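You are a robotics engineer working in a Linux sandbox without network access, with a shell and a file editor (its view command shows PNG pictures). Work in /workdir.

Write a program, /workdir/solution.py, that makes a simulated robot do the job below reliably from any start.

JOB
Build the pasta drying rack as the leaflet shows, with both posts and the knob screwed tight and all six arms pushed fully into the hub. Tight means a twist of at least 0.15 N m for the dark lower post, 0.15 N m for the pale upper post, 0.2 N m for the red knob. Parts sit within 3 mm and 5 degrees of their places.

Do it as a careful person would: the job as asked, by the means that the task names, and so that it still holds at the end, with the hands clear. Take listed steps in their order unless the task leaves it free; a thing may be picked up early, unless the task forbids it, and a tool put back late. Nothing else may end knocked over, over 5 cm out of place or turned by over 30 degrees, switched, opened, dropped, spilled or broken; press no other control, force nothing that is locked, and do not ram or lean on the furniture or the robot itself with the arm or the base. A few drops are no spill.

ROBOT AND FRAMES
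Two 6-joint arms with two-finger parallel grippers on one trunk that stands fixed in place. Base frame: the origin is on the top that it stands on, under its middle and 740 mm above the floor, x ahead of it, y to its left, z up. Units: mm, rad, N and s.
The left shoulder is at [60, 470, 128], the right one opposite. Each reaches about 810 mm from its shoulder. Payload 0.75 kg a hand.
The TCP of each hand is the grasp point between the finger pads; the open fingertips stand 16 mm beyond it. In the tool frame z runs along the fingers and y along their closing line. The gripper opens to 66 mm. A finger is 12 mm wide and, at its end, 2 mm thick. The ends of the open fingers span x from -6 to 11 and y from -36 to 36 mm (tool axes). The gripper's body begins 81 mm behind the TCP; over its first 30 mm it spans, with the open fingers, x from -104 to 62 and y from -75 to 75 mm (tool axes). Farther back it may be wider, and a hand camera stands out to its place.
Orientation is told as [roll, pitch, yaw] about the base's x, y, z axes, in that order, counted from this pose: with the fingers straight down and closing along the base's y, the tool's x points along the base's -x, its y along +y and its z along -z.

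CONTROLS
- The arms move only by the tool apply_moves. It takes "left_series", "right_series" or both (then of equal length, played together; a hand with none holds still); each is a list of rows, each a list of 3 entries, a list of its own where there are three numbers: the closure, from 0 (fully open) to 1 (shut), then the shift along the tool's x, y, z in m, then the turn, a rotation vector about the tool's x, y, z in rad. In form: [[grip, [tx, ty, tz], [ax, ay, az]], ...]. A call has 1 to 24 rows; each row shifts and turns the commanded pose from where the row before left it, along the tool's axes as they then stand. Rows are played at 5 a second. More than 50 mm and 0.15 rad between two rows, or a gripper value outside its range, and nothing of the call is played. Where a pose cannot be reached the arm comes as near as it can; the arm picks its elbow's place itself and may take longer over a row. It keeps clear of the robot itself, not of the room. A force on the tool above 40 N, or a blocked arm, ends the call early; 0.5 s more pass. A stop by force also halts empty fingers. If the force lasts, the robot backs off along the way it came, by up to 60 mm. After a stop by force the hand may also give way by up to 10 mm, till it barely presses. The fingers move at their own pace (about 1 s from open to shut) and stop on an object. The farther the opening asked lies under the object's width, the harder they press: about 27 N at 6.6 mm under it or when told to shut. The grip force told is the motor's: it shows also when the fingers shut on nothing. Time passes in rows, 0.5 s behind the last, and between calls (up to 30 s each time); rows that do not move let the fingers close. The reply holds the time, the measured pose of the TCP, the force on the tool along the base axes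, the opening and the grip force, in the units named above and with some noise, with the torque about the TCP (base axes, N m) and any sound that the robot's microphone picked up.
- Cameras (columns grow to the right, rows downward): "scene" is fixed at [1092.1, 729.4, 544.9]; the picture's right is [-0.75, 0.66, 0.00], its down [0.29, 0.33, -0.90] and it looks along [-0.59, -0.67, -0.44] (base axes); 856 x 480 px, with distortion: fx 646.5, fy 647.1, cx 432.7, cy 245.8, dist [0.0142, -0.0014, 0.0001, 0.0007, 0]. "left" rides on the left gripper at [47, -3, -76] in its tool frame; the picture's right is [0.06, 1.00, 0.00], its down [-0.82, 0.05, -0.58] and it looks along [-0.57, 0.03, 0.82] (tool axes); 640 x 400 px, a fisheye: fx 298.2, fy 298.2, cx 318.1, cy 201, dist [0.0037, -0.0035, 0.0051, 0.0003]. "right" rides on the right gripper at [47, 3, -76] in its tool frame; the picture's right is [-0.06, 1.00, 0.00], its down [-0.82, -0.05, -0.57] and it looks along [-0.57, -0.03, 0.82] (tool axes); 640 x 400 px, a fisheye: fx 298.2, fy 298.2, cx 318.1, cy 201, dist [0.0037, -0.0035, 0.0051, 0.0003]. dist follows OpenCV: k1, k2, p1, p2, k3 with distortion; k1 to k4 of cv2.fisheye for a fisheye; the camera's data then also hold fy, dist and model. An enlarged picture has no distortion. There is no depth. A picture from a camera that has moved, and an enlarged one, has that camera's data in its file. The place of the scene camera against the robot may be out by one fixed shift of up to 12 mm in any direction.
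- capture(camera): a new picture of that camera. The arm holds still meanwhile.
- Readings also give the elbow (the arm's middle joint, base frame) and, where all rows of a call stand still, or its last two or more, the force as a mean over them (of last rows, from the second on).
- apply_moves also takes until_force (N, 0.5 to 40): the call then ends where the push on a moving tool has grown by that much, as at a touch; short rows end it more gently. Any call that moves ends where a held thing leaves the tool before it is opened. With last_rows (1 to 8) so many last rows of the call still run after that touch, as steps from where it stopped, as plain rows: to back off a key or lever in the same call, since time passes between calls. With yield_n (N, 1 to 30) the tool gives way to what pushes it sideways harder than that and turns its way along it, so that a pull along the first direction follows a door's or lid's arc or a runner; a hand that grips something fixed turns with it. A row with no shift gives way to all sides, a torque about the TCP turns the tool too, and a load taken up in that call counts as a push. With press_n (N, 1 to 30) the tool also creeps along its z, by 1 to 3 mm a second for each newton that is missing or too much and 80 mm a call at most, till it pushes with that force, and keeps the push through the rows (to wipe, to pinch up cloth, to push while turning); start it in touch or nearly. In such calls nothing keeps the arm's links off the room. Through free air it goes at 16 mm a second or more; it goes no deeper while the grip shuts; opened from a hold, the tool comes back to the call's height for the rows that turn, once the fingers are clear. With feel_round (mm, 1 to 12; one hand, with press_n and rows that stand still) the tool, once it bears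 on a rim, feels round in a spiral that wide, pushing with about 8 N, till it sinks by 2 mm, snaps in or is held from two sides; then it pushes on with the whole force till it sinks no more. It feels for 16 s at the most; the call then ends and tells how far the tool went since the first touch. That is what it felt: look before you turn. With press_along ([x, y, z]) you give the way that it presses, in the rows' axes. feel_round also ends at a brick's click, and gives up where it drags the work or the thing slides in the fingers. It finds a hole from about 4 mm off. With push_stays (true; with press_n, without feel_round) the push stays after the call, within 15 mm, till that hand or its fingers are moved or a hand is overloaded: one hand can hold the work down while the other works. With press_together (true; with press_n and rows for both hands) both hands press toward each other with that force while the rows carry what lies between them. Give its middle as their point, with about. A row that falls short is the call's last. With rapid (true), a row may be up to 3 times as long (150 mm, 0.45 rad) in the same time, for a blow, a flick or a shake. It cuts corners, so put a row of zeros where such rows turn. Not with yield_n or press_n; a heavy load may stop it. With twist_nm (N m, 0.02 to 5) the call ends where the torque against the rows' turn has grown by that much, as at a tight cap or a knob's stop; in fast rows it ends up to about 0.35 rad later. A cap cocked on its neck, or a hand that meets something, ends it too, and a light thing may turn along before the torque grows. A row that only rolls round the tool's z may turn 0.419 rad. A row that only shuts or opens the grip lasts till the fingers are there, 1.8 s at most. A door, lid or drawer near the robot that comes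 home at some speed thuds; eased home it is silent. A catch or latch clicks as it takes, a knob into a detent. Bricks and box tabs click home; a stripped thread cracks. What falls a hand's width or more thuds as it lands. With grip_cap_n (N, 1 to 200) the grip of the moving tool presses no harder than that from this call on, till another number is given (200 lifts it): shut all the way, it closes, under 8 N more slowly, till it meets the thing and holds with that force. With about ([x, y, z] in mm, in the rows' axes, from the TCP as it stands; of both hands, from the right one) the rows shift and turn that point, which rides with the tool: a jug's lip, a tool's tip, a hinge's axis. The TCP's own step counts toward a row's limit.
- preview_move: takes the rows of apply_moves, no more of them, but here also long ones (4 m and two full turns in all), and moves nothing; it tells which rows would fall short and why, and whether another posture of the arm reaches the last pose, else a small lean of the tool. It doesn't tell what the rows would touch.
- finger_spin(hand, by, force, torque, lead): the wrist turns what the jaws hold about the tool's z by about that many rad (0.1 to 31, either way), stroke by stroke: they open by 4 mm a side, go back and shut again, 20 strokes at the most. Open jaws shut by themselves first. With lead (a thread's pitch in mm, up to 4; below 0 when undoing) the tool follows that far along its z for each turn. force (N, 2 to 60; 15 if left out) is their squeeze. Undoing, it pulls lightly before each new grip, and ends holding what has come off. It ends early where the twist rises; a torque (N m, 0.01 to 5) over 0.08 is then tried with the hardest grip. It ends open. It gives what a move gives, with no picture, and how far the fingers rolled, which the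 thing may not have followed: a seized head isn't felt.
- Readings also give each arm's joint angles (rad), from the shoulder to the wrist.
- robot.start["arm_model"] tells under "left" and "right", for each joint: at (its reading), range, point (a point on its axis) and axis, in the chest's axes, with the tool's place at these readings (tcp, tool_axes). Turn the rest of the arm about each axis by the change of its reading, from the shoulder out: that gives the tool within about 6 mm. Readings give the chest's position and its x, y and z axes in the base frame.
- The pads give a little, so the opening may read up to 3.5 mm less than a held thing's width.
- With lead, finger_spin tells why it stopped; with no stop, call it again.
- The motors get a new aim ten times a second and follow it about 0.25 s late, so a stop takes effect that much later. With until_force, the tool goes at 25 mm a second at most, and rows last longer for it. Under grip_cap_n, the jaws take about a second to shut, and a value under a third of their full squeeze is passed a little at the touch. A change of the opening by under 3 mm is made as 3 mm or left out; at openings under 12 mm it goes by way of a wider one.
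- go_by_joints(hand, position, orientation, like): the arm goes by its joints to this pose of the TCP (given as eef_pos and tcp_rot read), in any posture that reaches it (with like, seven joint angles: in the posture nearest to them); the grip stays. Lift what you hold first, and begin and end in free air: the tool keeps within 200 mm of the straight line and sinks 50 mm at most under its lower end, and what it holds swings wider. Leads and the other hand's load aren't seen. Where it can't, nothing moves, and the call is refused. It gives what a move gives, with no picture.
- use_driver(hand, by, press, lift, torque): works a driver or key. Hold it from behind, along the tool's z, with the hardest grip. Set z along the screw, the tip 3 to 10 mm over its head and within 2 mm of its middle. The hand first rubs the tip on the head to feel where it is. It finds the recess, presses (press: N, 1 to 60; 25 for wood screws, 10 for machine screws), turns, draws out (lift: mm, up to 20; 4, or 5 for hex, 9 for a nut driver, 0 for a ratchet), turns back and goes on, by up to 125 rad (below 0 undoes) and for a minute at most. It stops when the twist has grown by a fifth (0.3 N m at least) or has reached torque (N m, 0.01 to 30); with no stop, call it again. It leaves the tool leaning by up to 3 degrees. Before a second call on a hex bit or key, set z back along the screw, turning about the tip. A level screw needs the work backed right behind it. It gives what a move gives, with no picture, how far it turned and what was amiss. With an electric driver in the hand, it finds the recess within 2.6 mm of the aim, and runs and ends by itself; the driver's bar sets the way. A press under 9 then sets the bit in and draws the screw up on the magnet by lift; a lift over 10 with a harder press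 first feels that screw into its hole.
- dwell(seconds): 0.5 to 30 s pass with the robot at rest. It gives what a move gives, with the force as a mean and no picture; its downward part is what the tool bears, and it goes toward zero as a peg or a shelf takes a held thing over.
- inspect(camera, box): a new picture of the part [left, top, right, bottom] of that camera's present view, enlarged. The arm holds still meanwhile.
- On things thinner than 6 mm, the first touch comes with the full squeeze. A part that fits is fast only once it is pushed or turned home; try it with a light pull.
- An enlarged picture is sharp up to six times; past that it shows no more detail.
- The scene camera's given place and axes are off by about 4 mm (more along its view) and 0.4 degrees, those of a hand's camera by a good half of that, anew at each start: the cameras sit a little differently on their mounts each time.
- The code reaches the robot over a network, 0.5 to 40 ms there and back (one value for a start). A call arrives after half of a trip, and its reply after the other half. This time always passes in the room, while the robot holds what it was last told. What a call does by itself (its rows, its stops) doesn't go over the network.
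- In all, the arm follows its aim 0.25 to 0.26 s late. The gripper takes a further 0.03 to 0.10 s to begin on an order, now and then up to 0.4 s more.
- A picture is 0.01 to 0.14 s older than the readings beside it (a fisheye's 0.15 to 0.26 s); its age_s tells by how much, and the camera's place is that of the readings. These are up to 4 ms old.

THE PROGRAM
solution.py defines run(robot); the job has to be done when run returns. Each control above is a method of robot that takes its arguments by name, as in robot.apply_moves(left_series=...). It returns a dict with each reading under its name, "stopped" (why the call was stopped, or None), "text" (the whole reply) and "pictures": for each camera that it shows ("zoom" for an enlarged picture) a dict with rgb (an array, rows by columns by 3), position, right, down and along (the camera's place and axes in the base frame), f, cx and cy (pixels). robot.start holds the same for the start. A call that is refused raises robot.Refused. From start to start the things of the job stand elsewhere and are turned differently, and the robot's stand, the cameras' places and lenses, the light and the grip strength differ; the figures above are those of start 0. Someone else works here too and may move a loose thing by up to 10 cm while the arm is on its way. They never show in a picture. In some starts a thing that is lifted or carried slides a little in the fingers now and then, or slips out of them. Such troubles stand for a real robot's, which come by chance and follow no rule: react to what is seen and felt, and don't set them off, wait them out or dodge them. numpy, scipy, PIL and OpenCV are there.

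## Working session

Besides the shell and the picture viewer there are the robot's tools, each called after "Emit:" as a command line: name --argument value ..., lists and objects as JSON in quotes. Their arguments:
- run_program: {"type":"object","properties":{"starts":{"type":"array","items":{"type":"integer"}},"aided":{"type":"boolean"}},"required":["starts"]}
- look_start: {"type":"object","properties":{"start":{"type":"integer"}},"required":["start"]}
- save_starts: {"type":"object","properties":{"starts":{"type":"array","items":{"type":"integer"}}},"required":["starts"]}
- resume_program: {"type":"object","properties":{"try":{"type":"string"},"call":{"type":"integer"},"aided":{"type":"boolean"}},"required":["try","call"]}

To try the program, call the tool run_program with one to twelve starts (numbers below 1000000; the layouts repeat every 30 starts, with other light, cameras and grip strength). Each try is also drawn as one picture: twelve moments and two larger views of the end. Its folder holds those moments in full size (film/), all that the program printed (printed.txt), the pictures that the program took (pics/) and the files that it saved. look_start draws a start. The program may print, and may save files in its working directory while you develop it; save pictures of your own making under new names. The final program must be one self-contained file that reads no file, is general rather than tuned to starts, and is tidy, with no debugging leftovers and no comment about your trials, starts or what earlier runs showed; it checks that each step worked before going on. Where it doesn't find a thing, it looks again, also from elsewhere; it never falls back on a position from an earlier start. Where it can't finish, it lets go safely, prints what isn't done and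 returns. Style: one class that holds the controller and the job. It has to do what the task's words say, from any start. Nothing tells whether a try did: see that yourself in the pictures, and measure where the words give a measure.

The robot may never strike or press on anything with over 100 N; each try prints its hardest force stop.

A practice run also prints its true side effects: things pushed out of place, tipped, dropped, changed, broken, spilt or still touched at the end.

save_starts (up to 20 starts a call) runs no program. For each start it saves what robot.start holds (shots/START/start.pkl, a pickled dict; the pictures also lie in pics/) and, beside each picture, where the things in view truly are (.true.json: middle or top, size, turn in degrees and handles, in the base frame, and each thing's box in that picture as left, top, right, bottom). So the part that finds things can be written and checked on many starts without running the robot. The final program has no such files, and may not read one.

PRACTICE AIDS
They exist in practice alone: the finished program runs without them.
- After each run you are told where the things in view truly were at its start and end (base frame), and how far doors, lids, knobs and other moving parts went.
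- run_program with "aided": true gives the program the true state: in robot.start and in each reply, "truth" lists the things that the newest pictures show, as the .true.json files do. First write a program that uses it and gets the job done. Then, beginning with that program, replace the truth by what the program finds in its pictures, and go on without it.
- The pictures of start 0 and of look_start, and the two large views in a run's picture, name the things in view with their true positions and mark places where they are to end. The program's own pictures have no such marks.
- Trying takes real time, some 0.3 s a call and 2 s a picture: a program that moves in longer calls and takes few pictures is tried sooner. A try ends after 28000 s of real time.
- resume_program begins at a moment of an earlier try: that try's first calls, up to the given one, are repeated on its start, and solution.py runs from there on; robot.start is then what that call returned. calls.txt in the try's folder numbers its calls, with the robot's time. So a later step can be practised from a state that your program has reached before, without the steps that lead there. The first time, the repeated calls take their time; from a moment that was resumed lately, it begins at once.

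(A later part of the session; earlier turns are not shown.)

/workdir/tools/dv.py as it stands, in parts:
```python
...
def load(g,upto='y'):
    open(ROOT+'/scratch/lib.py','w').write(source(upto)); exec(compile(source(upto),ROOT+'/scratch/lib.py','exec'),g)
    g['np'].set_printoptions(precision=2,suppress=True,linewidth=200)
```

```bash
cd /workdir && cat src/n_handle.py && cat exp/common.py exp/e21.py
```

```text
    # ------------------------------------------------------------ taking and setting down

    def plan_grasp(self, arm, body, goals, way=15 * EZ):
        """The easiest free grasp of a part that also brings it to one of the goal poses, coming from that far beside
        it, with the hand's camera looking along that way; or None."""
        poses, widths, costs = (np.array(column) for column in zip(*grasps(body)))
        tools = body.at @ poses
        costs = costs + np.max([joints_for(arm, t)[1] for t in (tools, backed(tools, 45), lifted(tools, 25))], axis=0)
        usable = np.flatnonzero(np.isfinite(costs))
        if not len(usable) or not len(goals):
            return None
        ends = goals[None] @ poses[usable, None]
        later = np.maximum(joints_for(arm, ends)[1], joints_for(arm, pose(way) @ ends)[1])
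        later[ends[..., :3, 0] @ (way * [1, 1, 0]) < 0] = np.inf
        total = costs[usable] + later.min(1)
        for i in np.argsort(total)[:min(250, np.isfinite(total).sum())]:
            g = usable[i]
            opening = self.free_opening(arm, body, tools[g], widths[g])
            if opening and self.free_goal(arm, ends[i], later[i], widths[g] + 14, [body], 4) is not None:
                return Record(arm=arm, pose=poses[g], width=widths[g], opening=opening, cost=total[i])
        return None

    def free_opening(self, arm, body, tool, width):
        """An opening with which the fingers can get to a grasp and close there without meeting anything, or None."""
        way, best = joints_for(arm, np.array([backed(tool, length) for length in (0, 8, 18, 30, 45)]))[0], None
        for gap in np.minimum(width + np.arange(0, 25, 6), FULL_OPENING):
            if self.clearances(arm, way[:1], gap, without=[body])[0] < 1.4:
                break
            if gap > width + 5 and self.clearances(arm, way, gap).min() > 1.4:
                best = gap
        return best if best and best >= min(width + 12, FULL_OPENING) else None

    def free_goal(self, arm, tools, costs, opening, without, most=40):
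        """The index of the cheapest of the tool poses at which the hand is clear and can draw back, or None."""
        for i in np.argsort(costs)[:min(most, np.isfinite(costs).sum())]:
            way = joints_for(arm, np.array([tools[i], backed(tools[i], 20)]))[0]
            if self.clearances(arm, way, opening, without=without).min() > 2.0:
                return i
        return None

    def near_view(self, arm, *bodies):
        return self.picture(arm.camera, np.vstack([apply(b.at, skin(b.kind)) for b in bodies]), 14.0)

    def far_view(self, *bodies):
        return self.picture(self.scene, np.vstack([apply(b.at, skin(b.kind)) for b in bodies]), 14.0)

    def unsettle(self, body, shift, turn_by):
        """Allows for a loose part having been shifted and turned on what it rests on."""
        on_side = abs(body.at[2, 2]) < 0.9
        rock, tilt = (0.25 * shift, 0.25 * turn_by) if on_side else (0.1, 0.1)
        own, spin = body.links[-1], turn_by * (on_side or body.kind in ("hub", "tray"))
        blur(own, (shift, shift, rock), (tilt, tilt, spin), about=apply(own.at @ inv(body.at), middle(body)))

    def take_stock(self):
        """Checks the loose things against new pictures, and seeks those that are not where they were. What is not found
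        elsewhere is still taken to be in its old place."""
        for arm in self.arms:
            self.park(arm)
        far, fixed = self.far_views(), self.rack + [arm.load for arm in self.arms]
        for things in (self.trays, [self.foot, self.dark, self.pale, self.hub, self.knob, *self.dowels]):
            doubted = []
            for body in (b for b in things if self.knows(b) and b not in fixed):
                self.unsettle(body, 0.7, 0.4)
                if not self.sees(body, far) and body.support[:, 1].max() >= 25:
                    doubted.append((body, body.links))
            for body, _ in doubted:
                self.forget(body)
            for body in (b for b in things if not self.knows(b)):
                self.find(body, far)
                say('sought', body.kind, self.knows(body), middle(body))
            for body, links in (pair for pair in doubted if not self.knows(pair[0])):
                body.links = links
                self.remember(body)

    def locate(self, body):
        """Measures a loose part anew. If it is not where it was, all cameras seek it."""
        if self.knows(body):
            self.unsettle(body, 3.0, 3.0)
            view = self.far_view(body)
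            if self.find(body, [view]) if body is self.knob else self.sees(body, [view]):
                return
        self.forget(body)
        self.take_stock()
        if self.knows(body):
            return
        far, side = self.far_views(), np.sign(body.at[1, 3])
        for arm in sorted((arm for arm in self.arms if not arm.load), key=lambda arm: -arm.side * side):
            for q in self.lookouts(arm):
                if self.clearances(arm, [q], arm.asked)[0] > 20 and self.route(arm, q):
                    self.travel(arm, q)
                    if self.find(body, [self.picture(arm.camera)], far):
                        self.park(arm)
                        return
            self.park(arm)
        raise RuntimeError(f"the {NAMES[body.kind]} is not to be found")

    def grip(self, body, grasp):
        """Closes the fingers on a part; tells whether they hold it."""
        arm = grasp.arm
        arm.asked = grasp.opening
        self.travel(arm, self.solved(arm, backed(body.at @ grasp.pose, 45)))
        for gap, doubt in ((14, 4.0), (0, 1.0)):
            before = middle(body)
            self.unsettle(body, doubt, doubt)
            if not self.sees(body, [self.near_view(arm, body)]):
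                self.unsettle(body, 5.0, 3.0)
                if not self.sees(body, [self.picture(arm.camera), self.far_view(body)]):
                    self.forget(body)
                    return False
            way = joints_for(arm, np.array([backed(body.at @ grasp.pose, length) for length in (0, 14)]))
            if norm(middle(body) - before) > 14 or not np.isfinite(way[1]).all():
                return False
            self.slide(arm, backed(body.at @ grasp.pose, gap), 8.0, 1.2)
        self.set_fingers(arm, 0.0)
        if not grasp.width - 5 < arm.opening < grasp.width + 3:
            self.set_fingers(arm, grasp.opening)
            self.slide(arm, backed(arm.joints.at, 40))
            return False
        return True

    def attach(self, arm, body):
        """The closing fingers centre a part between them and turn its axis parallel to the pads."""
        hold, own = inv(arm.joints.at) @ body.at, body.links[-1]
        axis = hold[:3, 2]
        pinched = hold[:3, 3] - axis * (hold[:3, 3] @ axis)
        hold = shifted(turned(hold, swing(axis, unit(axis * [1, 0, 1])), pinched), -EY * pinched[1])
        reset(own, hold)
        blur(own, (1.2, 0.4, 1.2), (1.0, 2.0, 1.0), about=np.zeros(3))
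        body.links, arm.load = [arm.joints, own], body
        self.place_parts()

    def holds(self, arm):
        return arm.load is not None and arm.opening > 5.0

    def release(self, arm, opening, parent=None):
        """Opens the fingers; the part stays where it is, on its own or as a part of the parent."""
        body, own = arm.load, arm.load.links[-1]
        reset(own, body.at if parent is None else inv(parent.at) @ body.at)
        body.links, arm.load = [own] if parent is None else [*parent.links, own], None
        self.set_fingers(arm, opening)

    def look_at_load(self, arm, rack=()):
        """Measures how a part sits in the fingers, in which it may have slid, and the rack under it. Tells whether
        they were seen."""
        body = arm.load
        for shift, tilt in ((0.7, 1.0), (5.0, 8.0), (8.0, 16.0)):
            blur(body.links[-1], (shift, 0.1, shift), (0.2 * tilt, tilt, 0.2 * tilt), about=np.zeros(3))
            if rack:
                blur(self.foot.links[0], (shift, shift, 0.05), (0.03, 0.03, 0))
            points = np.vstack([apply(b.at, skin(b.kind)) for b in (body, *rack[-1:])])
            points = points[points[:, 2] > body.at[2, 3] - 75] if rack else points
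            views = [self.picture(camera, points, 14.0) for camera in (arm.camera, self.scene)]
            if not self.holds(arm):
                raise RuntimeError(f"the {NAMES[body.kind]} slipped out of the fingers")
            seen = self.look([body, *rack], views)
            if body in seen and len(seen) > bool(rack):
                return True
        return False

    def take(self, body, grasp):
        """Grips and lifts a part; tells whether the fingers got it."""
        arm = grasp.arm
        if not self.grip(body, grasp):
            self.park(arm)
            return False
        self.attach(arm, body)
        self.slide(arm, lifted(arm.joints.at, 25), 5.0)
        self.look_at_load(arm)
        return True

    def best_grasp(self, body, goals, way, arms):
        plans = [plan for plan in (self.plan_grasp(arm, body, goals, way) for arm in arms) if plan]
        return min(plans, key=lambda plan: plan.cost, default=None)

    def free_rests(self, body, arms):
        """Some poses, each with its rolls, in which a part would lie clear of everything and near one of the arms."""
        others, rests = [b for b in self.parts + self.fixtures if b is not body], []
        for arm in arms:
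            for place in np.mgrid[250:560:25, -475:476:25, 0:1].reshape(3, -1).T:
                toward = (arm.shoulder - place)[:2]
                for angle in rad(np.arange(-90, 91, 30)) if 230 < norm(toward) < 560 else ():
                    at = shifted(lying(body.kind, azimuth(toward) + angle), place + EZ * floor_under(others, place))
                    rests.append((at, abs(norm(toward) - 380) / 8))
        poses, costs = (np.array(column) for column in zip(*rests))
        points = skin(body.kind) @ poses[:, :3, :3].swapaxes(1, 2) + poses[:, None, :3, 3]
        points[..., 2] = points[..., 2].min(1, keepdims=True) + 12
        room = np.min([distance(b, points).min(1) for b in others], axis=0)
        best = []
        for at in (poses[i] for i in np.argsort(costs - np.minimum(room, 45)) if room[i] > 11):
            if len(best) < 28 and all(norm(at[:3, 3] - old[:3, 3]) > 70 or at[:3, 2] @ old[:3, 2] < 0.95 for old in best):
                best.append(at)
        return [spun(at, 6 if body is self.hub else 24) for at in best]

    def plan_transfer(self, body, goals, way, arms):
        """A grasp and the poses on the table from which the part can then be brought to one of the goals; or None."""
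        options = []
        for rests in self.free_rests(body, arms):
            first = self.best_grasp(body, rests, 15 * EZ, [arm for arm in self.arms if not arm.load])
            body.at = rests[0]
            second = first and self.best_grasp(body, goals, way, arms)
            self.place_parts()
            options += [(first.cost + second.cost, first, rests)] if second else []
            if len(options) == 5:
                break
        return min(options, key=lambda option: option[0])[1:] if options else None

    def fetch(self, body, goals, way=15 * EZ, arms=None):
        """Picks a part up so that it can be brought to one of the goal poses, and returns the arm that holds it.
        A part that lies awkwardly is first laid down in a better way."""
        arms = arms or self.arms
        self.take_stock()
        for _ in range(6):
            self.locate(body)
            grasp = self.best_grasp(body, goals, way, arms)
            say('grasp', body.kind, grasp and (grasp.arm.name, round(grasp.cost, 1), grasp.width, grasp.opening, round(np.degrees(np.arccos(-grasp.pose[2, 2]))), inv(grasp.pose)[:3, 3], (body.at @ grasp.pose)[2, :3]))
            if grasp:
                if self.take(body, grasp):
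                    return grasp.arm
                continue
            transfer = self.plan_transfer(body, goals, way, arms)
            say('transfer', transfer and (transfer[0].arm.name, round(transfer[0].cost, 1), round(np.degrees(np.arccos(-transfer[0].pose[2, 2]))), transfer[1][0][:3, 3], transfer[1][0][:3, 2]))
            if not transfer:
                self.forget(body)
            elif self.take(body, transfer[0]):
                self.put_down(transfer[0].arm, transfer[1])
        raise RuntimeError(f"the {NAMES[body.kind]} cannot be picked up")

    def put_down(self, arm, goals):
        """Lays the load down at the handiest of the goal poses."""
        body, width = arm.load, arm.opening
        tools = goals @ inv(body.links[-1].at)
        costs = np.maximum(joints_for(arm, tools)[1], joints_for(arm, lifted(tools, 15))[1])
        best = self.free_goal(arm, tools, costs + 2 * np.abs(tools[:, 2, 1]), width + 14, [body], 150)
        if best is None:
            raise RuntimeError(f"there is no free place for the {NAMES[body.kind]}")
        self.travel(arm, self.solved(arm, lifted(tools[best], 15)))
        self.look_at_load(arm)
        tool = goals[best] @ inv(body.links[-1].at)
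        self.slide(arm, lifted(tool, 4), 5.0, 1.2)
        self.lower(arm, lifted(tool, -2.0))
        self.release(arm, width + 16)
        reset(body.links[-1], goals[best])
        allow_for_rest(body, 5.0)
        self.slide(arm, backed(arm.joints.at, 20), 8.0)
        self.park(arm)

    def lower(self, arm, tool, stride=2.5, times=1):
        """Slides toward a pose against some resistance, harder each time, but learns nothing lasting from that."""
        lead = arm.lead
        for _ in range(times):
            if self.glide([(arm, self.line(arm, tool))], stride):
                break
        arm.lead = lead
def from_truth(c,robot,rng=np.random.default_rng(0)):
    T=robot.start['truth']; T=T['things'] if isinstance(T,dict) else T
    for b in truth_bodies(T):
        at=shifted(b.at,np.r_[rng.normal(0,1,2),0])
        c.add_body(b.kind,at,(6,6,0.3),(0.1,0.1,2 if b.kind in('arm','hub','tray') else 0))
    for side in (1,-1):
        D=sorted([b for b in c.parts if b.kind=='arm' and b.at[1,3]*side>0],key=lambda b:b.at[0,3])
        if len(D)==3 and not any(b.kind=='tray' and b.at[1,3]*side>0 for b in c.fixtures):
            x=unit((D[2].at-D[0].at)[:3,3]*[1,1,0]); c.add_body('tray',pose(D[1].at[:3,3]*[1,1,0]-46*x,frame(EZ,x)),(6,6,0.3),(0.1,0.1,2))
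    for t in T:
        if 'leaflet' in t['name']:
            R=turn(EZ*rad(wrap(t['yaw']-90,180))); c.add_body('leaflet',pose(np.r_[t['centre'][:2],0]+R[:,0]*96.5,R),0,0)
    return T
def report(c):
    for a in c.arms: say(a.name,'off',np.degrees(a.joints.errors[:6]),'wan',np.degrees(a.joints.errors[6:]),'sd',np.degrees(np.sqrt(np.diag(c.belief.covariance)[a.joints.index][:6])),'mount',a.camera.links[-1].at[:3,3])
def get(c,kind): return [b for b in c.parts if b.kind==kind][0]
def prelude(robot):
    c=RackBuilder(robot); T=from_truth(c,robot)
    for a in c.arms: c.take_bearings(a); c.calibrate_mount(a); c.park(a)
    things=c.parts+[b for b in c.fixtures if b.kind=='tray']
    V=[c.picture(c.scene,np.array([[x,y,z] for x in(330,690) for y in ys for z in (0,60)],float)) for ys in ((130,450),(-130,130),(-450,-130))]
    c.look(things,V)
    for a in c.arms:
        for q in c.lookouts(a): c.travel(a,q); c.look(things,[c.picture(a.camera)])
        c.park(a)
    report(c); return c

def tt(c,word):
    t=[t for t in truth(c) if word in t['name']]
    return [(x['centre'],x['yaw'],x['tilt'],x['foot_top_z']) for x in t]
def st(c,a,*w): say(*w,'tool',a.joints.at[:3,3],'z',a.joints.at[:3,2],'q6 %.2f'%a.q[5],'F',a.force,'T',a.torque,'open',a.opening,a.squeeze)

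STARTS={0: [334, 253, 274, 389, -625, 207], 1: [368, 254, 220, 344, -86, 219], 2: [362, 389, 296, 392, -619, 206], 3: [307, 331, 333, 290, 3, 218], 4: [352, 226, 252, 373, -656, 209], 5: [288, 303, 349, 396, -610, 205], 6: [314, 164, 266, 345, -80, 219], 7: [312, 168, 252, 366, -666, 206], 8: [399, 430, 248, 394, -614, 206], 9: [270, 763, 270, 371, -659, 206], 10: [396, 327, 249, 397, -605, 208], 11: [205, 696, 294, 380, -643, 210], 12: [430, 384, 221, 347, -70, 219], 13: [316, 275, 323, 400, -601, 205], 14: [386, 320, 253, 384, -635, 206], 15: [348, 233, 220, 335, -116, 219], 16: [290, 302, 350, 348, -64, 218], 17: [232, 786, 260, 392, -620, 209], 18: [303, 289, 343, 286, -53, 273], 19: [373, 296, 252, 385, -634, 206]}
def dow(c):
    T=tt(c,'arm'); H=tt(c,'hub')
    if not H: return 'nohub'
    h=np.array(H[0][0]); return 'hub',H[0],[('r %.1f az %.0f'%(norm((t[0]-h)[:2]),np.degrees(azimuth(t[0]-h))),t[0][2],t[3]) for t in T if t[0][2]>100],'low',[t[0] for t in T if t[0][2]<18]
def main(robot):
    global OVERLAY
    c=RackBuilder(robot); c.build_stand(); OVERLAY=True
    c.look_at_hub([],(),4.0); h=max(range(6),key=lambda k:c.hole_way(k)@heading(rad(100))); say('HUB',h,np.degrees(azimuth(c.hole_way(h))),dow(c))
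    H={'left':h,'right':(h+3)%6}
    def state(a,k):
        d=a.load or c.spokes[k]; w=c.hole_way(k)
        return 'tip',c.tip_in_hole(d,k).round(1),'ang',np.degrees(np.sign(d.at[:3,2]@w)*np.array([d.at[:3,2]@np.cross(EZ,w),d.at[2,2]])).round(1),'hub',c.hub.at[:2,3].round(1)
    def probe(a,k,tag,stay=False):
        try: tool=c.present(a,k)
        except RuntimeError as e: say('PROBE',tag,a.name,k,'skipped',e); c.park(a); return
        w=c.hole_way(k); h0=c.hub.at[:3,3].copy(); s0=state(a,k)
        c.lower(a,shifted(tool,-w*8),2.5); ok=c.look_at_hub([a])
        say('PROBE',tag,a.name,'hole',k,'az %.0f'%np.degrees(azimuth(w)),'ENGAGED' if c.tip_in_hole(a.load,k)[2]<9 else 'FREE',ok,'before',*s0[:4],'after',*state(a,k),'hub pushed %.1f'%((h0-c.hub.at[:3,3])@w),'roll %.0f'%np.degrees(np.arcsin(a.joints.at[2,1])))
        if stay: c.slide(a,shifted(a.joints.at,w*max(0,(h0-c.hub.at[:3,3])@w)),3.0); return
        c.slide(a,shifted(tool,w*14),3.0); c.look_at_hub([a]); say('   out',*state(a,k))
        if c.tip_in_hole(a.load,k)[2]>1: say('FAST'); raise SystemExit
        c.slide(a,shifted(tool,w*28),6.0)
    for a in c.arms:
        d=min([b for b in c.dowels if b.at[1,3]*a.side>0 and c.knows(b)],key=lambda b:b.at[0,3]); k=H[a.name]
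        def get_it():
            if not a.load: c.fetch(d,c.spoke_poses(k,15),c.hole_way(k)*40,[a])
            c.park(a)
        c.persist(get_it)
    checkpoint(c,'loaded')
    try:
        for a in c.arms:
            for dk in (0,1,-1): probe(a,(H[a.name]+dk)%6,'single')
            c.park(a)
        L,R=c.arms
        probe(L,H['left'],'first',True); probe(R,H['right'],'other held')
        c.leave_in_hole(L,H['left']); c.slide(L,backed(L.joints.at,35),8.0); ok=c.look_at_hub([L],[H['left']],3.0); say('RELEASED',ok,*state(L,H['left']),dow(c))
        for dk in (1,-1,0): probe(R,(H['right']+dk)%6,'other released',dk==0)
        c.leave_in_hole(R,H['right']); c.slide(R,backed(R.joints.at,35),8.0); ok=c.look_at_hub(c.arms,list(H.values()),3.0); say('RELEASED',ok,*state(R,H['right']),dow(c))
    except SystemExit: pass
    say('END',dow(c))
```

```bash
cd /workdir
for s in 1 4 6 7 12 13 15 18; do echo "== $s"; grep -E "HUB|PROBE|   out|FAST|RELEASED|END|grasp arm" runs/025_start$s/log.txt | cut -c1-260; done
```

```text
== 1
[575] HUB 5 101.88 ('hub', ([435.0, -13.0, 232.0], -139.0, 0, [214.0, 250.0]), [], 'low', [])
[579] grasp arm ('left', np.float64(0.5), np.int64(12), np.float64(36.0), 70, array([-10.16,   0.  ,   5.79]), array([-0.34, -0.  , -0.94]))
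[598] grasp arm ('right', np.float64(0.5), np.int64(12), np.float64(36.0), 110, array([-10.16,  -0.  ,   5.79]), array([-0.34,  0.  , -0.94]))
[629] PROBE single left hole 5 az 102 ENGAGED True before tip [ 0.2 -0.1  5.9] ang [0. 0.] after tip [0.5 0.6 6. ] ang [-0.7 -0.6] hub [438.4 -13.4] hub pushed 5.3 roll 23
[632]    out tip [0.4 0.3 4.9] ang [-0.4 -1.8] hub [431.7  -2.8]
[632] FAST
[634] END ('hub', ([431.0, -6.0, 234.0], -139.0, 2, [215.0, 254.0]), [('r 93.7 az 101', 226.0, [217.0, 235.0]), ('r 525.3 az -104', 256.0, [239.0, 272.0])], 'low', [])
== 4
[501] HUB 2 120.41 ('hub', ([439.0, -60.0, 232.0], 120.0, 0, [214.0, 250.0]), [], 'low', [])
[505] grasp arm ('left', np.float64(0.6), np.int64(12), np.float64(36.0), 70, array([-10.16,  -0.  ,   5.79]), array([-0.34,  0.  , -0.94]))
[523] grasp arm ('right', np.float64(0.7), np.int64(12), np.float64(36.0), 110, array([-10.16,  -0.  ,   5.79]), array([-0.34,  0.  , -0.94]))
[550] PROBE single left hole 2 az 120 ENGAGED True before tip [0.2 0.3 4.9] ang [0.3 0.5] after tip [0.2 0.5 7.4] ang [-0.7 -1.7] hub [440.3 -59.9] hub pushed 5.7 roll 30
[553]    out tip [  0.7   0.  -11.8] ang [-1.9 -4.4] hub [438.6 -60.7]
[559] PROBE single left 3 skipped the hub or the wooden arm before it is not seen
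[562] PROBE single left 1 skipped the left arm was stopped on its way
[566] PROBE single right 5 skipped the right arm cannot reach its goal
[567] PROBE single right 0 skipped a wooden arm cannot be brought to its hole as it is held
[584] PROBE single right hole 4 az -91 FREE True before tip [-0.4  0.   4.9] ang [-0.2 -1. ] after tip [-4.8  0.4 12.1] ang [-0.8 -1. ] hub [446. -57.] hub pushed 1.1 roll -14
[587]    out tip [-8.8  0.4 -9. ] ang [-2.9 -1.4] hub [448.7 -56.1]
[595] PROBE first left 2 skipped the hub or the wooden arm before it is not seen
[603] PROBE other held right 5 skipped the hub or the wooden arm before it is not seen
[611] RELEASED False tip [-471.7   -6.4 -316.4] ang [25.3 23.6] hub [ 474.1 -158.1] ('hub', ([567.0, 211.0, 31.0], -60.0, 103, [-2.0, 64.0]), [('r 26.2 az -50', 119.0, [51.0, 186.0]), ('r 772.3 az -110', 246.0, [227.0, 265.0])], 'low', [])
[611] PROBE other released right 0 skipped a wooden arm cannot be brought to its hole as it is held
[627] PROBE other released right hole 4 az -106 FREE True before tip [-3.6  6.6  4.5] ang [ 1.3 -4.2] after tip [-1.8  1.9  9.5] ang [ 0.9 -2. ] hub [ 493.1 -129. ] hub pushed 3.0 roll -14
[630]    out tip [ -3.5   2.7 -15.4] ang [ 1.  -2.3] hub [ 495.3 -127. ]
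[647] PROBE other released right hole 5 az -46 FREE True before tip [-1.8 -1.9  6. ] ang [-0.5 -0.6] after tip [-1.9 -2.2 13.8] ang [ 0.1 -0.6] hub [ 498.6 -124. ] hub pushed -0.1 roll -45
[656] RELEASED False tip [-2.2 -2.9 14. ] ang [ 0.2 -0.5] hub [ 498.6 -124.4] ('hub', ([567.0, 211.0, 31.0], -60.0, 103, [-2.0, 64.0]), [('r 26.2 az -50', 119.0, [51.0, 186.0])], 'low', [[725.0, 30.0, 6.0]])
[658] END ('hub', ([567.0, 211.0, 31.0], -60.0, 103, [-2.0, 64.0]), [('r 26.2 az -50', 119.0, [51.0, 186.0])], 'low', [[725.0, 30.0, 6.0]])
== 6
[465] HUB 2 84.61 ('hub', ([413.0, -34.0, 232.0], 24.0, 0, [214.0, 250.0]), [], 'low', [])
[469] grasp arm ('left', np.float64(0.5), np.int64(12), np.float64(36.0), 70, array([-10.16,   0.  ,   5.79]), array([-0.35, -0.  , -0.94]))
[491] grasp arm ('right', np.float64(0.4), np.int64(12), np.float64(36.0), 110, array([-10.16,  -0.  ,   5.79]), array([-0.34,  0.  , -0.94]))
[533] PROBE single left hole 2 az 84 FREE True before tip [0.3 0.4 4.3] ang [-0.4 -0.2] after tip [ 0.1  0.4 12.8] ang [ 0.1 -0.1] hub [410. -32.] hub pushed 0.1 roll 22
[536]    out tip [-0.  -1.  -8.1] ang [-0.2 -1.3] hub [410.1 -31.8]
[551] PROBE single left hole 3 az 144 FREE True before tip [0.1 0.3 4.7] ang [-0.2  0.5] after tip [-0.   0.2 14.4] ang [ 0.  -0.9] hub [409.5 -32.4] hub pushed -0.0 roll -23
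[556]    out tip [-0.6  2.3 12.3] ang [ 0.7 -3.2] hub [397.3 -19.8]
[556] FAST
[558] END ('hub', ([401.0, -21.0, 236.0], 24.0, 5, [215.0, 257.0]), [('r 86.8 az 145', 226.0, [215.0, 238.0]), ('r 506.2 az -102', 253.0, [233.0, 273.0])], 'low', [])
== 7
[574] HUB 2 90.25 ('hub', ([398.0, -52.0, 232.0], 30.0, 0, [214.0, 250.0]), [], 'low', [])
[578] grasp arm ('left', np.float64(0.5), np.int64(12), np.float64(36.0), 70, array([-10.16,   0.  ,   5.79]), array([-0.34, -0.  , -0.94]))
[594] grasp arm ('right', np.float64(0.5), np.int64(12), np.float64(36.0), 110, array([-10.16,  -0.  ,   5.79]), array([-0.34,  0.  , -0.94]))
[626] PROBE single left hole 2 az 90 ENGAGED True before tip [0.1 0.2 5.8] ang [-0.2 -0.1] after tip [-0.2  0.4  6.8] ang [-0.5 -0.5] hub [407.1 -56.4] hub pushed 3.6 roll 30
[629]    out tip [ 5.2 -0.2 -8.9] ang [-0.1 -1.7] hub [405.5 -58.7]
[643] PROBE single left hole 3 az 150 FREE True before tip [0.3 0.1 5.6] ang [-0.2 -0.1] after tip [-0.2  0.2 13.6] ang [-0.3 -0.1] hub [405.4 -52.1] hub pushed -0.0 roll -30
[646]    out tip [-0.2 -0.8 -6.2] ang [ 0.1 -0.3] hub [405.4 -52.3]
[665] PROBE single left hole 1 az 33 FREE True before tip [1.  0.2 5.2] ang [-2.8 -0.4] after tip [ 1.6  0.8 11.1] ang [-0.5  0.2] hub [403.6 -54.6] hub pushed 0.8 roll 60
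[668]    out tip [ 0.7  3.9 -7.8] ang [3.2 1.4] hub [403.7 -54.1]
[686] PROBE single right hole 5 az -90 ENGAGED True before tip [-0.1  0.4  5.4] ang [0.6 0.3] after tip [-0.1  0.7  6.7] ang [ 0.2 -0.6] hub [406.1 -50.3] hub pushed 3.2 roll -15
[689]    out tip [ 0.2 -0.1  6.8] ang [-1.3 -0.2] hub [401.5 -61.7]
[689] FAST
[691] END ('hub', ([395.0, -61.0, 235.0], 30.0, 2, [215.0, 254.0]), [('r 590.5 az 100', 255.0, [240.0, 271.0]), ('r 94.0 az -90', 229.0, [222.0, 235.0])], 'low', [])
== 12
[500] HUB 2 83.71 ('hub', ([428.0, -13.0, 232.0], 25.0, 0, [214.0, 250.0]), [], 'low', [])
[504] grasp arm ('left', np.float64(0.6), np.int64(12), np.float64(36.0), 70, array([-10.16,  -0.  ,   5.79]), array([-0.34,  0.  , -0.94]))
[526] grasp arm ('right', np.float64(0.6), np.int64(12), np.float64(36.0), 110, array([-10.16,  -0.  ,   5.79]), array([-0.34,  0.  , -0.94]))
[553] PROBE single left hole 2 az 84 ENGAGED True before tip [0.2 0.1 5.9] ang [-0.   0.1] after tip [ 0.4 -0.   7. ] ang [-1.4 -0.5] hub [429.9 -20.7] hub pushed 2.1 roll 30
[556]    out tip [0.7 0.  7.6] ang [-0.3 -1.6] hub [425.7  -8.3]
[556] FAST
[558] END ('hub', ([425.0, -4.0, 234.0], 25.0, 2, [215.0, 254.0]), [('r 93.4 az 84', 226.0, [217.0, 236.0]), ('r 520.2 az -104', 251.0, [232.0, 271.0])], 'low', [])
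== 13
[501] HUB 0 112.56 ('hub', ([402.0, 41.0, 232.0], 172.0, 0, [214.0, 250.0]), [], 'low', [])
[505] grasp arm ('left', np.float64(0.4), np.int64(12), np.float64(36.0), 70, array([-10.16,  -0.  ,   5.79]), array([-0.35,  0.  , -0.94]))
[523] grasp arm ('right', np.float64(0.7), np.int64(12), np.float64(36.0), 110, array([-10.16,   0.  ,   5.79]), array([-0.34, -0.  , -0.94]))
[556] PROBE single left hole 0 az 112 ENGAGED True before tip [-0.3  0.7  5.5] ang [0.  1.2] after tip [-0.1  1.4  7.1] ang [-0.5 -1.4] hub [406.3  37.7] hub pushed 4.9 roll 7
[559]    out tip [ 1.6  2.  -1.5] ang [ 0.3 -2. ] hub [403.1  44.7]
[573] PROBE single left hole 1 az 172 FREE True before tip [-0.2  0.3  6.9] ang [-0.  -0.3] after tip [-0.2 -0.2 13.9] ang [ 0.  -0.4] hub [402.9  42.9] hub pushed -0.2 roll -15
[576]    out tip [-0.5  0.2 -6.6] ang [ 0.1 -0.4] hub [403.   42.7]
[609] PROBE single left hole 5 az 51 FREE True before tip [ 0.4 -0.2  5. ] ang [ 0.3 -0. ] after tip [-0.2  0.1 13.7] ang [ 0.1 -0.1] hub [403.5  42.2] hub pushed -0.0 roll 30
[612]    out tip [ 1.8  1.3 -6. ] ang [-0.2 -0. ] hub [403.5  42.2]
[639] PROBE single right hole 3 az -69 ENGAGED True before tip [-0.3  0.3  3.6] ang [ 0.3 -0.8] after tip [-0.2  0.1  7.1] ang [ 0.9 -1.6] hub [402.7  43. ] hub pushed -0.3 roll -30
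[642]    out tip [-0.4  0.3  4.7] ang [ 1.6 -2.7] hub [402.6  37.3]
[642] FAST
[644] END ('hub', ([401.0, 33.0, 234.0], 171.0, 2, [215.0, 254.0]), [('r 498.8 az 102', 246.0, [226.0, 266.0]), ('r 93.4 az -69', 225.0, [214.0, 236.0])], 'low', [])
== 15
[448] HUB 3 100.38 ('hub', ([397.0, -49.0, 232.0], -19.0, 0, [214.0, 250.0]), [], 'low', [])
[452] grasp arm ('left', np.float64(0.4), np.int64(12), np.float64(36.0), 70, array([-10.16,   0.  ,   5.79]), array([-0.35, -0.  , -0.94]))
[470] grasp arm ('right', np.float64(0.5), np.int64(12), np.float64(36.0), 110, array([-10.16,  -0.  ,   5.79]), array([-0.35,  0.  , -0.94]))
[499] PROBE single left hole 3 az 101 FREE True before tip [0.1 0.3 6.2] ang [-0.4 -0.3] after tip [-0.2  0.3 13.3] ang [0.  0.3] hub [399.2 -49.4] hub pushed -0.2 roll 23
[502]    out tip [-0.2  0.7 -6.4] ang [ 0.1 -0.1] hub [399.4 -49.3]
[520] PROBE single left hole 4 az 160 FREE True before tip [-0.2 -0.1  5.3] ang [ 0.2 -0.3] after tip [ 0.   0.2 12.2] ang [-0.4 -0.3] hub [399.3 -49.7] hub pushed 0.2 roll -30
[523]    out tip [-0.6  0.4 -5.9] ang [-0.5 -0.3] hub [399.1 -49.8]
[556] PROBE single left hole 2 az 40 FREE True before tip [ 0.1 -0.1  5.5] ang [-0.2 -0.6] after tip [ 0.1 -0.7 13.2] ang [-0.  -0.2] hub [399.2 -49.7] hub pushed -0.3 roll 45
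[559]    out tip [ 0.5  0.7 -7. ] ang [0.5 0.5] hub [399.  -49.8]
[578] PROBE single right hole 0 az -79 ENGAGED True before tip [0.3 0.2 5.4] ang [ 0.7 -0.3] after tip [0.1 0.3 5.8] ang [ 0.8 -0.8] hub [398.3 -47.9] hub pushed 2.1 roll -15
[581]    out tip [-0.3  0.3 -7.1] ang [2.1 0. ] hub [401.6 -51. ]
[618] PROBE single right hole 1 az -22 FREE True before tip [ 0.3 -0.3  4.9] ang [ 0.3 -0.5] after tip [ 0.1 -0.3 13.6] ang [ 0.3 -0.3] hub [400.9 -50.5] hub pushed -0.0 roll -52
[621]    out tip [ 0.3  4.3 -5.9] ang [-0.7  1.1] hub [400.7 -50.5]
[638] PROBE single right hole 5 az -142 FREE True before tip [0.2 1.2 5.8] ang [-0.1 -0.3] after tip [ 0.4  0.5 13.8] ang [-0.  -0.2] hub [400.3 -50.9] hub pushed 0.0 roll 8
[641]    out tip [ 0.3  0.7 -8.6] ang [0.2 0.3] hub [400.3 -50.5]
[675] PROBE first left hole 3 az 98 FREE True before tip [-0.   0.3  4.5] ang [-0.  -0.2] after tip [-0.2  0.3 13.6] ang [0.2 0. ] hub [400.6 -50.8] hub pushed -0.0 roll 22
[681] PROBE other held right 0 skipped the hub or the wooden arm before it is not seen
[689] RELEASED True tip [-0.3  0.3 13.7] ang [0.  0.2] hub [400.2 -51.3] ('hub', ([400.0, -50.0, 232.0], -22.0, 0, [214.0, 250.0]), [('r 85.8 az 98', 228.0, [219.0, 236.0]), ('r 477.6 az -102', 246.0, [224.0, 267.0])], 'low', [])
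[725] PROBE other released right hole 1 az -22 FREE True before tip [ 0.  -0.2  4.3] ang [-0.5  0.4] after tip [-0.2 -0.1 13. ] ang [0.  0.4] hub [399.9 -51.1] hub pushed 0.1 roll -52
[728]    out tip [ 1.8  0.9 -7.8] ang [-1.3  1.9] hub [400.1 -51. ]
[743] PROBE other released right hole 5 az -142 FREE True before tip [0.4 0.5 6.2] ang [-0.1 -0.3] after tip [ 0.4  0.5 13.3] ang [ 0.  -0.2] hub [400.2 -50.9] hub pushed 0.3 roll 8
[746]    out tip [ 1.1  0.2 -8. ] ang [0.1 0.5] hub [399.9 -51.1]
[762] PROBE other released right hole 0 az -82 ENGAGED True before tip [0.2 0.1 6.2] ang [ 0.1 -0. ] after tip [0.5 0.3 6.4] ang [ 0.7 -0.6] hub [399.4 -48.7] hub pushed 2.5 roll -15
[770] RELEASED True tip [ 0.5 -0.4  6. ] ang [ 1.1 -0.1] hub [399.6 -51.8] ('hub', ([400.0, -50.0, 232.0], -22.0, 0, [214.0, 250.0]), [('r 85.8 az 98', 227.0, [219.0, 235.0]), ('r 94.2 az -81', 227.0, [220.0, 234.0])], 'low', [])
[772] END ('hub', ([400.0, -50.0, 232.0], -22.0, 0, [214.0, 250.0]), [('r 85.8 az 98', 227.0, [219.0, 235.0]), ('r 94.2 az -81', 227.0, [220.0, 234.0])], 'low', [])
== 18
[442] HUB 5 82.37 ('hub', ([394.0, -4.0, 232.0], -159.0, 0, [214.0, 250.0]), [], 'low', [])
[446] grasp arm ('left', np.float64(0.5), np.int64(12), np.float64(36.0), 70, array([-10.16,   0.  ,   5.79]), array([-0.34, -0.  , -0.94]))
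[462] grasp arm ('right', np.float64(0.4), np.int64(12), np.float64(36.0), 110, array([-10.16,  -0.  ,   5.79]), array([-0.34,  0.  , -0.94]))
[489] PROBE single left hole 5 az 82 ENGAGED True before tip [-0.6 -0.2  3.3] ang [-0.5 -0.6] after tip [-0.2  0.1  7.1] ang [-1.5 -2. ] hub [397.7   0.5] hub pushed 2.2 roll 15
[492]    out tip [ 1.  -0.2  2.2] ang [-0.1 -2.3] hub [397.7   9.1]
[492] FAST
[494] END ('hub', ([395.0, 6.0, 235.0], -158.0, 2, [215.0, 255.0]), [('r 93.9 az 82', 225.0, [215.0, 235.0]), ('r 538.6 az -100', 252.0, [234.0, 270.0])], 'low', [])
```

```bash
cd /workdir && ls runs/025_start15 | head -30; python3 - <<'EOF'
import json,glob
for s in (0,1,2,4,6,7,12,13,15,18):
    f=sorted(glob.glob(f'shots/{s}/**/*scene*.true.json',recursive=True))[0]
    T=json.load(open(f)); T=T['things'] if isinstance(T,dict) else T
    if s==0: print([t for t in T if 'arm' in t['name']][0])
    print(s,[(t['name'][-8:],[int(v) for v in t['centre'][:2]],t['yaw'],t['tilt']) for t in T if 'arm' in t['name'] or 'hub' in t['name']])
EOF
```

```text
calls.txt
film
film.png
log.pkl
log.txt
look_0446.jpg
look_0451.jpg
look_0452.jpg
look_0454.jpg
look_0460.jpg
look_0465.jpg
look_0469.jpg
look_0470.jpg
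look_0472.jpg
look_0477.jpg
look_0482.jpg
look_0487.jpg
look_0492.jpg
look_0496.jpg
look_0499.jpg
look_0502.jpg
look_0506.jpg
look_0510.jpg
look_0517.jpg
look_0520.jpg
look_0523.jpg
look_0528.jpg
look_0533.jpg
look_0539.jpg
look_0542.jpg
{'name': 'wooden arm', 'centre': [521.0, 338.0, 23.0], 'size': [140.0, 12.0, 12.0], 'yaw': 90.0, 'tilt': 11, 'foot_top_z': [16.0, 30.0], 'box': [526, 349, 620, 408]}
0 [('ided hub', [469, -221], 98.0, 0), ('oden arm', [521, 338], 90.0, 11), ('oden arm', [556, -254], 98.0, 11), ('oden arm', [571, 338], 90.0, 11), ('oden arm', [605, -247], 98.0, 11), ('oden arm', [621, 338], 90.0, 11), ('oden arm', [655, -240], 98.0, 11)]
1 [('ided hub', [459, -306], 88.0, 0), ('oden arm', [516, 255], 90.0, 11), ('oden arm', [539, -353], 88.0, 11), ('oden arm', [566, 255], 90.0, 11), ('oden arm', [589, -355], 88.0, 11), ('oden arm', [616, 255], 90.0, 11), ('oden arm', [639, -356], 88.0, 11)]
2 [('ided hub', [434, -219], 75.0, 0), ('oden arm', [506, 387], 88.0, 11), ('oden arm', [501, -283], 75.0, 11), ('oden arm', [556, 385], 88.0, 11), ('oden arm', [550, -296], 75.0, 11), ('oden arm', [606, 384], 88.0, 11), ('oden arm', [598, -309], 75.0, 11)]
4 [('ided hub', [479, -295], 76.0, 0), ('oden arm', [507, 284], 99.0, 11), ('oden arm', [548, -358], 76.0, 11), ('oden arm', [556, 292], 99.0, 11), ('oden arm', [596, -369], 76.0, 11), ('oden arm', [605, 300], 99.0, 11), ('oden arm', [645, -381], 76.0, 11)]
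6 [('ided hub', [464, -289], 64.0, 0), ('oden arm', [533, 260], 93.0, 11), ('oden arm', [518, -364], 64.0, 11), ('oden arm', [583, 262], 93.0, 11), ('oden arm', [563, -386], 64.0, 11), ('oden arm', [633, 265], 93.0, 11), ('oden arm', [608, -408], 64.0, 11)]
7 [('ided hub', [435, -315], 73.0, 0), ('oden arm', [494, 297], 98.0, 11), ('oden arm', [499, -383], 73.0, 11), ('oden arm', [544, 304], 98.0, 11), ('oden arm', [546, -397], 73.0, 11), ('oden arm', [593, 311], 98.0, 11), ('oden arm', [594, -412], 73.0, 11)]
12 [('ided hub', [482, -208], 96.0, 0), ('oden arm', [527, 349], 81.0, 11), ('oden arm', [568, -245], 96.0, 11), ('oden arm', [576, 341], 81.0, 11), ('oden arm', [618, -239], 96.0, 11), ('oden arm', [626, 332], 81.0, 11), ('oden arm', [667, -234], 96.0, 11)]
13 [('ided hub', [458, -209], 97.0, 0), ('oden arm', [512, 359], 91.0, 11), ('oden arm', [544, -244], 97.0, 11), ('oden arm', [562, 360], 91.0, 11), ('oden arm', [594, -239], 97.0, 11), ('oden arm', [612, 360], 91.0, 11), ('oden arm', [644, -233], 97.0, 11)]
15 [('ided hub', [428, -303], 78.0, 0), ('oden arm', [504, 207], 103.0, 11), ('oden arm', [498, -364], 78.0, 11), ('oden arm', [553, 218], 103.0, 11), ('oden arm', [546, -374], 78.0, 11), ('oden arm', [602, 230], 103.0, 11), ('oden arm', [595, -384], 78.0, 11)]
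18 [('ided hub', [360, -277], 101.0, 0), ('oden arm', [447, 295], 86.0, 11), ('oden arm', [448, -305], 101.0, 11), ('oden arm', [496, 292], 86.0, 11), ('oden arm', [497, -295], 101.0, 11), ('oden arm', [546, 289], 86.0, 11), ('oden arm', [546, -285], 101.0, 11)]
```

```bash
cd /workdir && cat tools/hooks.py tools/lg.py tools/replay.py tools/build.py; cat exp/e20.py
```

```text
import time,traceback,pickle,os
np.set_printoptions(precision=2,suppress=True,linewidth=220)
LOG=[]; TXT=open('log.txt','w'); BASE=[0]; KEEP_PICS=False; OVERLAY=False
def say(*a):
    print('[%d]'%(len(LOG)+BASE[0]),*[('%.2f'%x if isinstance(x,float) else x) for x in a],file=TXT); TXT.flush()
_call=RackBuilder.call
def call(self,name,**kw):
    t0=time.time(); r=_call(self,name,**kw); t0=time.time()-t0
    d={k:v for k,v in r.items() if k not in('pictures','truth')}; d['call']=name; d['real']=t0; d['kw']=kw; d['n']=len(LOG)+1+BASE[0]
    d['aim']=[a.aim.copy() for a in self.arms]; d['q']=[a.q.copy() for a in self.arms]; d['lead']=[a.lead.copy() for a in self.arms]
    if KEEP_PICS: d['pics']=r.get('pictures')
    LOG.append(d); self.reply={k:v for k,v in r.items() if k!='pictures'}
    if 'heard' in r['text'] or 'sound' in r['text'].lower(): say('  TEXT',[l for l in r['text'].split('\n') if 'heard' in l or 'sound' in l.lower()])
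    if r.get('stopped'): say('  STOP',r['stopped'])
    return r
RackBuilder.call=call
_look=RackBuilder.look
def look(self,bodies,views):
    views=[v for v in views if v is not None]; before=[b.at.copy() for b in bodies]; tools=[a.joints.at.copy() for a in self.arms]
    t=time.time(); r=_look(self,bodies,views); n=len(LOG)+BASE[0]
    say('  look %.1fs'%(time.time()-t),' '.join('%s%s%s'%(b.kind,'+' if b in r else '-',getattr(b,'support',np.zeros(0)).astype(int).tolist())+('%s'%(b.at[:3,3]-p[:3,3]).round(1) if len(bodies)<4 else '') for b,p in zip(bodies,before)).replace(', ','/') if len(bodies)<6 else '%d of %d'%(len(r),len(bodies)),'tool',*['%.1f'%norm(a.joints.at[:3,3]-p[:3,3]) for a,p in zip(self.arms,tools)])
    if OVERLAY and views:
        ims=[draw(v,chained(v.links),[b for b in bodies]) for v in views]; ims=[cv2.resize(i,(int(i.shape[1]*560/i.shape[0]),560)) for i in ims]
        cv2.imwrite('look_%04d.jpg'%n,np.hstack(ims),[1,85])
    return r
RackBuilder.look=look
def checkpoint(c,name):
    r=c.robot; c.robot=None; n=len(LOG)+BASE[0]; pickle.dump((n,c.__dict__),open('state_%s.pkl'%name,'wb')); c.robot=r; say('CHECKPOINT',name,n)
def resumed(robot,path):
    c=RackBuilder.__new__(RackBuilder); BASE[0],d=pickle.load(open(path,'rb')); c.__dict__.update(d); c.robot=robot
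    for a in c.arms: a.sent=a.asked
    return c
def truth(c,cam='scene'):
    T=c.call('capture',camera=cam).get('truth',[]); T=T['things'] if isinstance(T,dict) else T
    return T
def tell(c,*words):
    say('truth',[(t['name'],t['centre'],t['yaw'],t['tilt']) for t in truth(c) if any(w in t['name'] for w in words)])
def run(robot):
    t=time.time(); pickle.dump(robot.start,open('start.pkl','wb'))
    try: main(robot)
    except Exception: say(traceback.format_exc()); print(traceback.format_exc()[-300:])
    say('real',time.time()-t); pickle.dump(LOG,open('log.pkl','wb'))
_explore=RackBuilder.explore
def explore(self,arm,*a):
    t=time.time(); r=_explore(self,arm,*a); say('explore',arm.name,r and len(r),'%.1fs'%(time.time()-t)); return r
RackBuilder.explore=explore
import sys,time,copy; sys.path.insert(0,'/workdir/tools'); import dv; dv.load(globals()); exec(open('tools/draw.py').read()); exec(open('tools/fake.py').read())
def state(path):
    c=RackBuilder.__new__(RackBuilder); n,d=pickle.load(open(path,'rb')); c.__dict__.update(d); return c
def log(run): return pickle.load(open(f'runs/{run}/log.pkl','rb'))
def rp(name):
    c=RackBuilder.__new__(RackBuilder); d,a,k=pickle.load(open(f'scratch/rp_{name}.pkl','rb')); c.__dict__.update(d); return c,a,k
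# python3 tools/replay.py RUN CALL METHOD [skip [checkpoint 'code using c']] -> scratch/rp_RUN_CALL.pkl = (builder dict, args) on entering METHOD once CALL calls are made
import sys,os,pickle,json,glob
run,N,method=sys.argv[1],int(sys.argv[2]),sys.argv[3]; skip=[int(sys.argv[4]) if len(sys.argv)>4 else 0]
D='/workdir/runs/'+run; W='/workdir/scratch/rp_%s_%d'%(run,N); os.makedirs(W,exist_ok=True); os.chdir(W); RUN=run
exec(compile(open(D+'/solution.py').read(),D+'/solution.py','exec'))
REC=pickle.load(open(D+'/log.pkl','rb')); FILES=[f for f in sorted(glob.glob(D+'/pics/*.png'),key=lambda f:int(os.path.basename(f).split('_')[0])) if not os.path.basename(f).startswith('000')]
class Rep:
    Refused=KeyError
    def __init__(s):
        s.start=pickle.load(open(D+'/start.pkl' if os.path.exists(D+'/start.pkl') else '/workdir/shots/%s/start.pkl'%RUN.split('start')[1],'rb')); s.i=0
    def __getattr__(s,name):
        if name.startswith('__'): raise AttributeError(name)
        def f(**kw):
            pic=('inspect','capture')
            if name not in pic and REC[s.i]['call'] in pic: return dict([d for d in REC[:s.i] if d['call'] not in pic][-1])
            while name in pic and REC[s.i]['call'] not in pic: ME[0].note_readings(REC[s.i]); s.i+=1
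            d=dict(REC[s.i]); s.i+=1; POS[0]=s.i
            if name in('inspect','capture'):
                p=FILES.pop(0); j=json.load(open(p[:-3]+'json')); j['rgb']=cv2.imread(p)[...,::-1].copy(); d['pictures']={os.path.basename(p)[:-4].split('_')[1]:j}
            return d
        return f
_m=getattr(RackBuilder,method)
def hook(self,*a,**k):
    if POS[0]>=N:
        if skip[0]==0:
            self.robot=None; pickle.dump((self.__dict__,a,k),open(W+'.pkl','wb')); print('saved at',POS[0],flush=True); os._exit(0)
        skip[0]-=1
    return _m(self,*a,**k)
setattr(RackBuilder,method,hook); checkpoint=lambda *a:None
ME=[None]; POS=[0]; _c=RackBuilder.call
def call2(self,*a,**k): ME[0]=self; return _c(self,*a,**k)
RackBuilder.call=call2; R=Rep()
if len(sys.argv)>5:
    c=resumed(R,D+'/state_%s.pkl'%sys.argv[5]); R.i=POS[0]=BASE[0]; del FILES[:sum(d['call'] in('inspect','capture') for d in REC[:R.i])]
    RackBuilder.build_stand=lambda s:None; RackBuilder.__init__=lambda s,r:s.__dict__.update(c.__dict__); exec(sys.argv[6])
else: main(R)
# usage: build.py exp.py [upto]  -> solution.py = library + dev hooks + experiment
import sys; sys.path.insert(0,'/workdir/tools'); import dv
src=dv.source(sys.argv[2] if len(sys.argv)>2 else 'y')
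out=src+'\n'+open('/workdir/tools/draw.py').read()+'\n'+open('/workdir/tools/hooks.py').read()+'\n'+open('/workdir/exp/common.py').read()+'\n'+open(sys.argv[1]).read()
compile(out,'s','exec'); open('/workdir/solution.py','w').write(out)
OVERLAY=False
VARIANT={}
def dow(c):
    T=tt(c,'arm'); H=tt(c,'hub')
    if not H: return 'nohub'
    h=np.array(H[0][0]); return 'hub',H[0],[('r %.1f az %.0f'%(norm((t[0]-h)[:2]),np.degrees(azimuth(t[0]-h))),t[0][2],t[3]) for t in T if t[0][2]>100],'low',[t[0] for t in T if t[0][2]<18]
def main(robot):
    global OVERLAY
    c=RackBuilder(robot); key=round(robot.start['left_eef_pos'][0]/3),round(robot.start['right_eef_pos'][1]/3)
    n=min(STARTS,key=lambda k:norm(np.array(STARTS[k])-np.r_[robot.start['left_eef_pos'],robot.start['right_eef_pos']]))
    pinch=[2.0,4.0,7.0,10.0] if n%2 else [2.0]; say('start',n,pinch)
    c.build_stand(); OVERLAY=True
    orig=c.spoke_poses
    for rnd,ends in enumerate(((-1,-1),(1,1),(-1,1))):
        c.look_at_hub([],(),4.0)
        free=[h for h in range(6) if h not in c.spokes]
        h=max(free,key=lambda k:c.hole_way(k)@heading(rad(100))); holes=(h,(h+3)%6); say('ROUND',rnd,ends,holes,np.degrees(azimuth(c.hole_way(h))),dow(c))
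        for a,hole,end in zip(c.arms,holes,ends):
            d=min([b for b in c.dowels if b not in c.rack and b.at[1,3]*a.side>0 and c.knows(b)],key=lambda b:b.at[0,3])
            P=c.spoke_poses(hole,15).reshape(2,48,4,4)[0 if d.at[1,2]*end<0 else 1]
            def get_it():
                if not a.load: c.fetch(d,P,c.hole_way(hole)*40,[a])
                c.park(a)
            try: c.persist(get_it)
            except RuntimeError: say('other end'); P=c.spoke_poses(hole,15); c.persist(get_it)
        tools=[c.present(a,hole) for a,hole in zip(c.arms,holes)]; w=c.hole_way(h)
        def F(): return [round(float(a.force@np.cross(EZ,heading(a.q[0]))/(a.side*w@np.cross(EZ,heading(a.q[0])))),1) for a in c.arms]
        def watch(f):
            ok=c.look_at_hub(c.arms,[k for k in holes if k in c.spokes]); D=[a.load or c.spokes[k] for a,k in zip(c.arms,holes)]
            ang=[np.degrees(np.sign(d.at[:3,2]@c.hole_way(k))*np.array([d.at[:3,2]@np.cross(EZ,c.hole_way(k)),d.at[2,2]])).round(1) for d,k in zip(D,holes)]
            say('PUSH',f,ok,'hub',c.hub.at[:3,3].round(1),'yaw %.1f'%np.degrees(azimuth(c.hole_way(h))),'depth',[round(c.tip_in_hole(d,k)[2],1) for d,k in zip(D,holes)],'ang',*ang,'F',F(),'hands',[round(float(a.side*w@(a.joints.at-c.hub.at)[:3,3]),1) for a in c.arms])
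        c.press_inward(tools,w,pinch+[1.0],watch)
        for a,k in zip(c.arms,holes): c.leave_in_hole(a,k)
        for a in c.arms: c.slide(a,backed(a.joints.at,35),8.0)
        c.look_at_hub(c.arms,holes,4.0); watch('released'); say('TRUTH',dow(c)); checkpoint(c,'pinch%d'%rnd)
        ok=c.push_home(holes,[3,6,9,12,15,18,21,24,27,30,20,10,2],watch); watch('after'); say('TRUTH',dow(c))
        if rnd<2:
            ok=c.turn_rack(holes,wrap(azimuth(c.hole_way(h))+rad(60-100))); say('TURNED',ok,np.degrees(azimuth(c.hole_way(h))),c.hub.at[:3,3],dow(c),tt(c,'foot'),tt(c,'knob'))
        for a in c.arms: c.park(a)
    say('END',dow(c))
```

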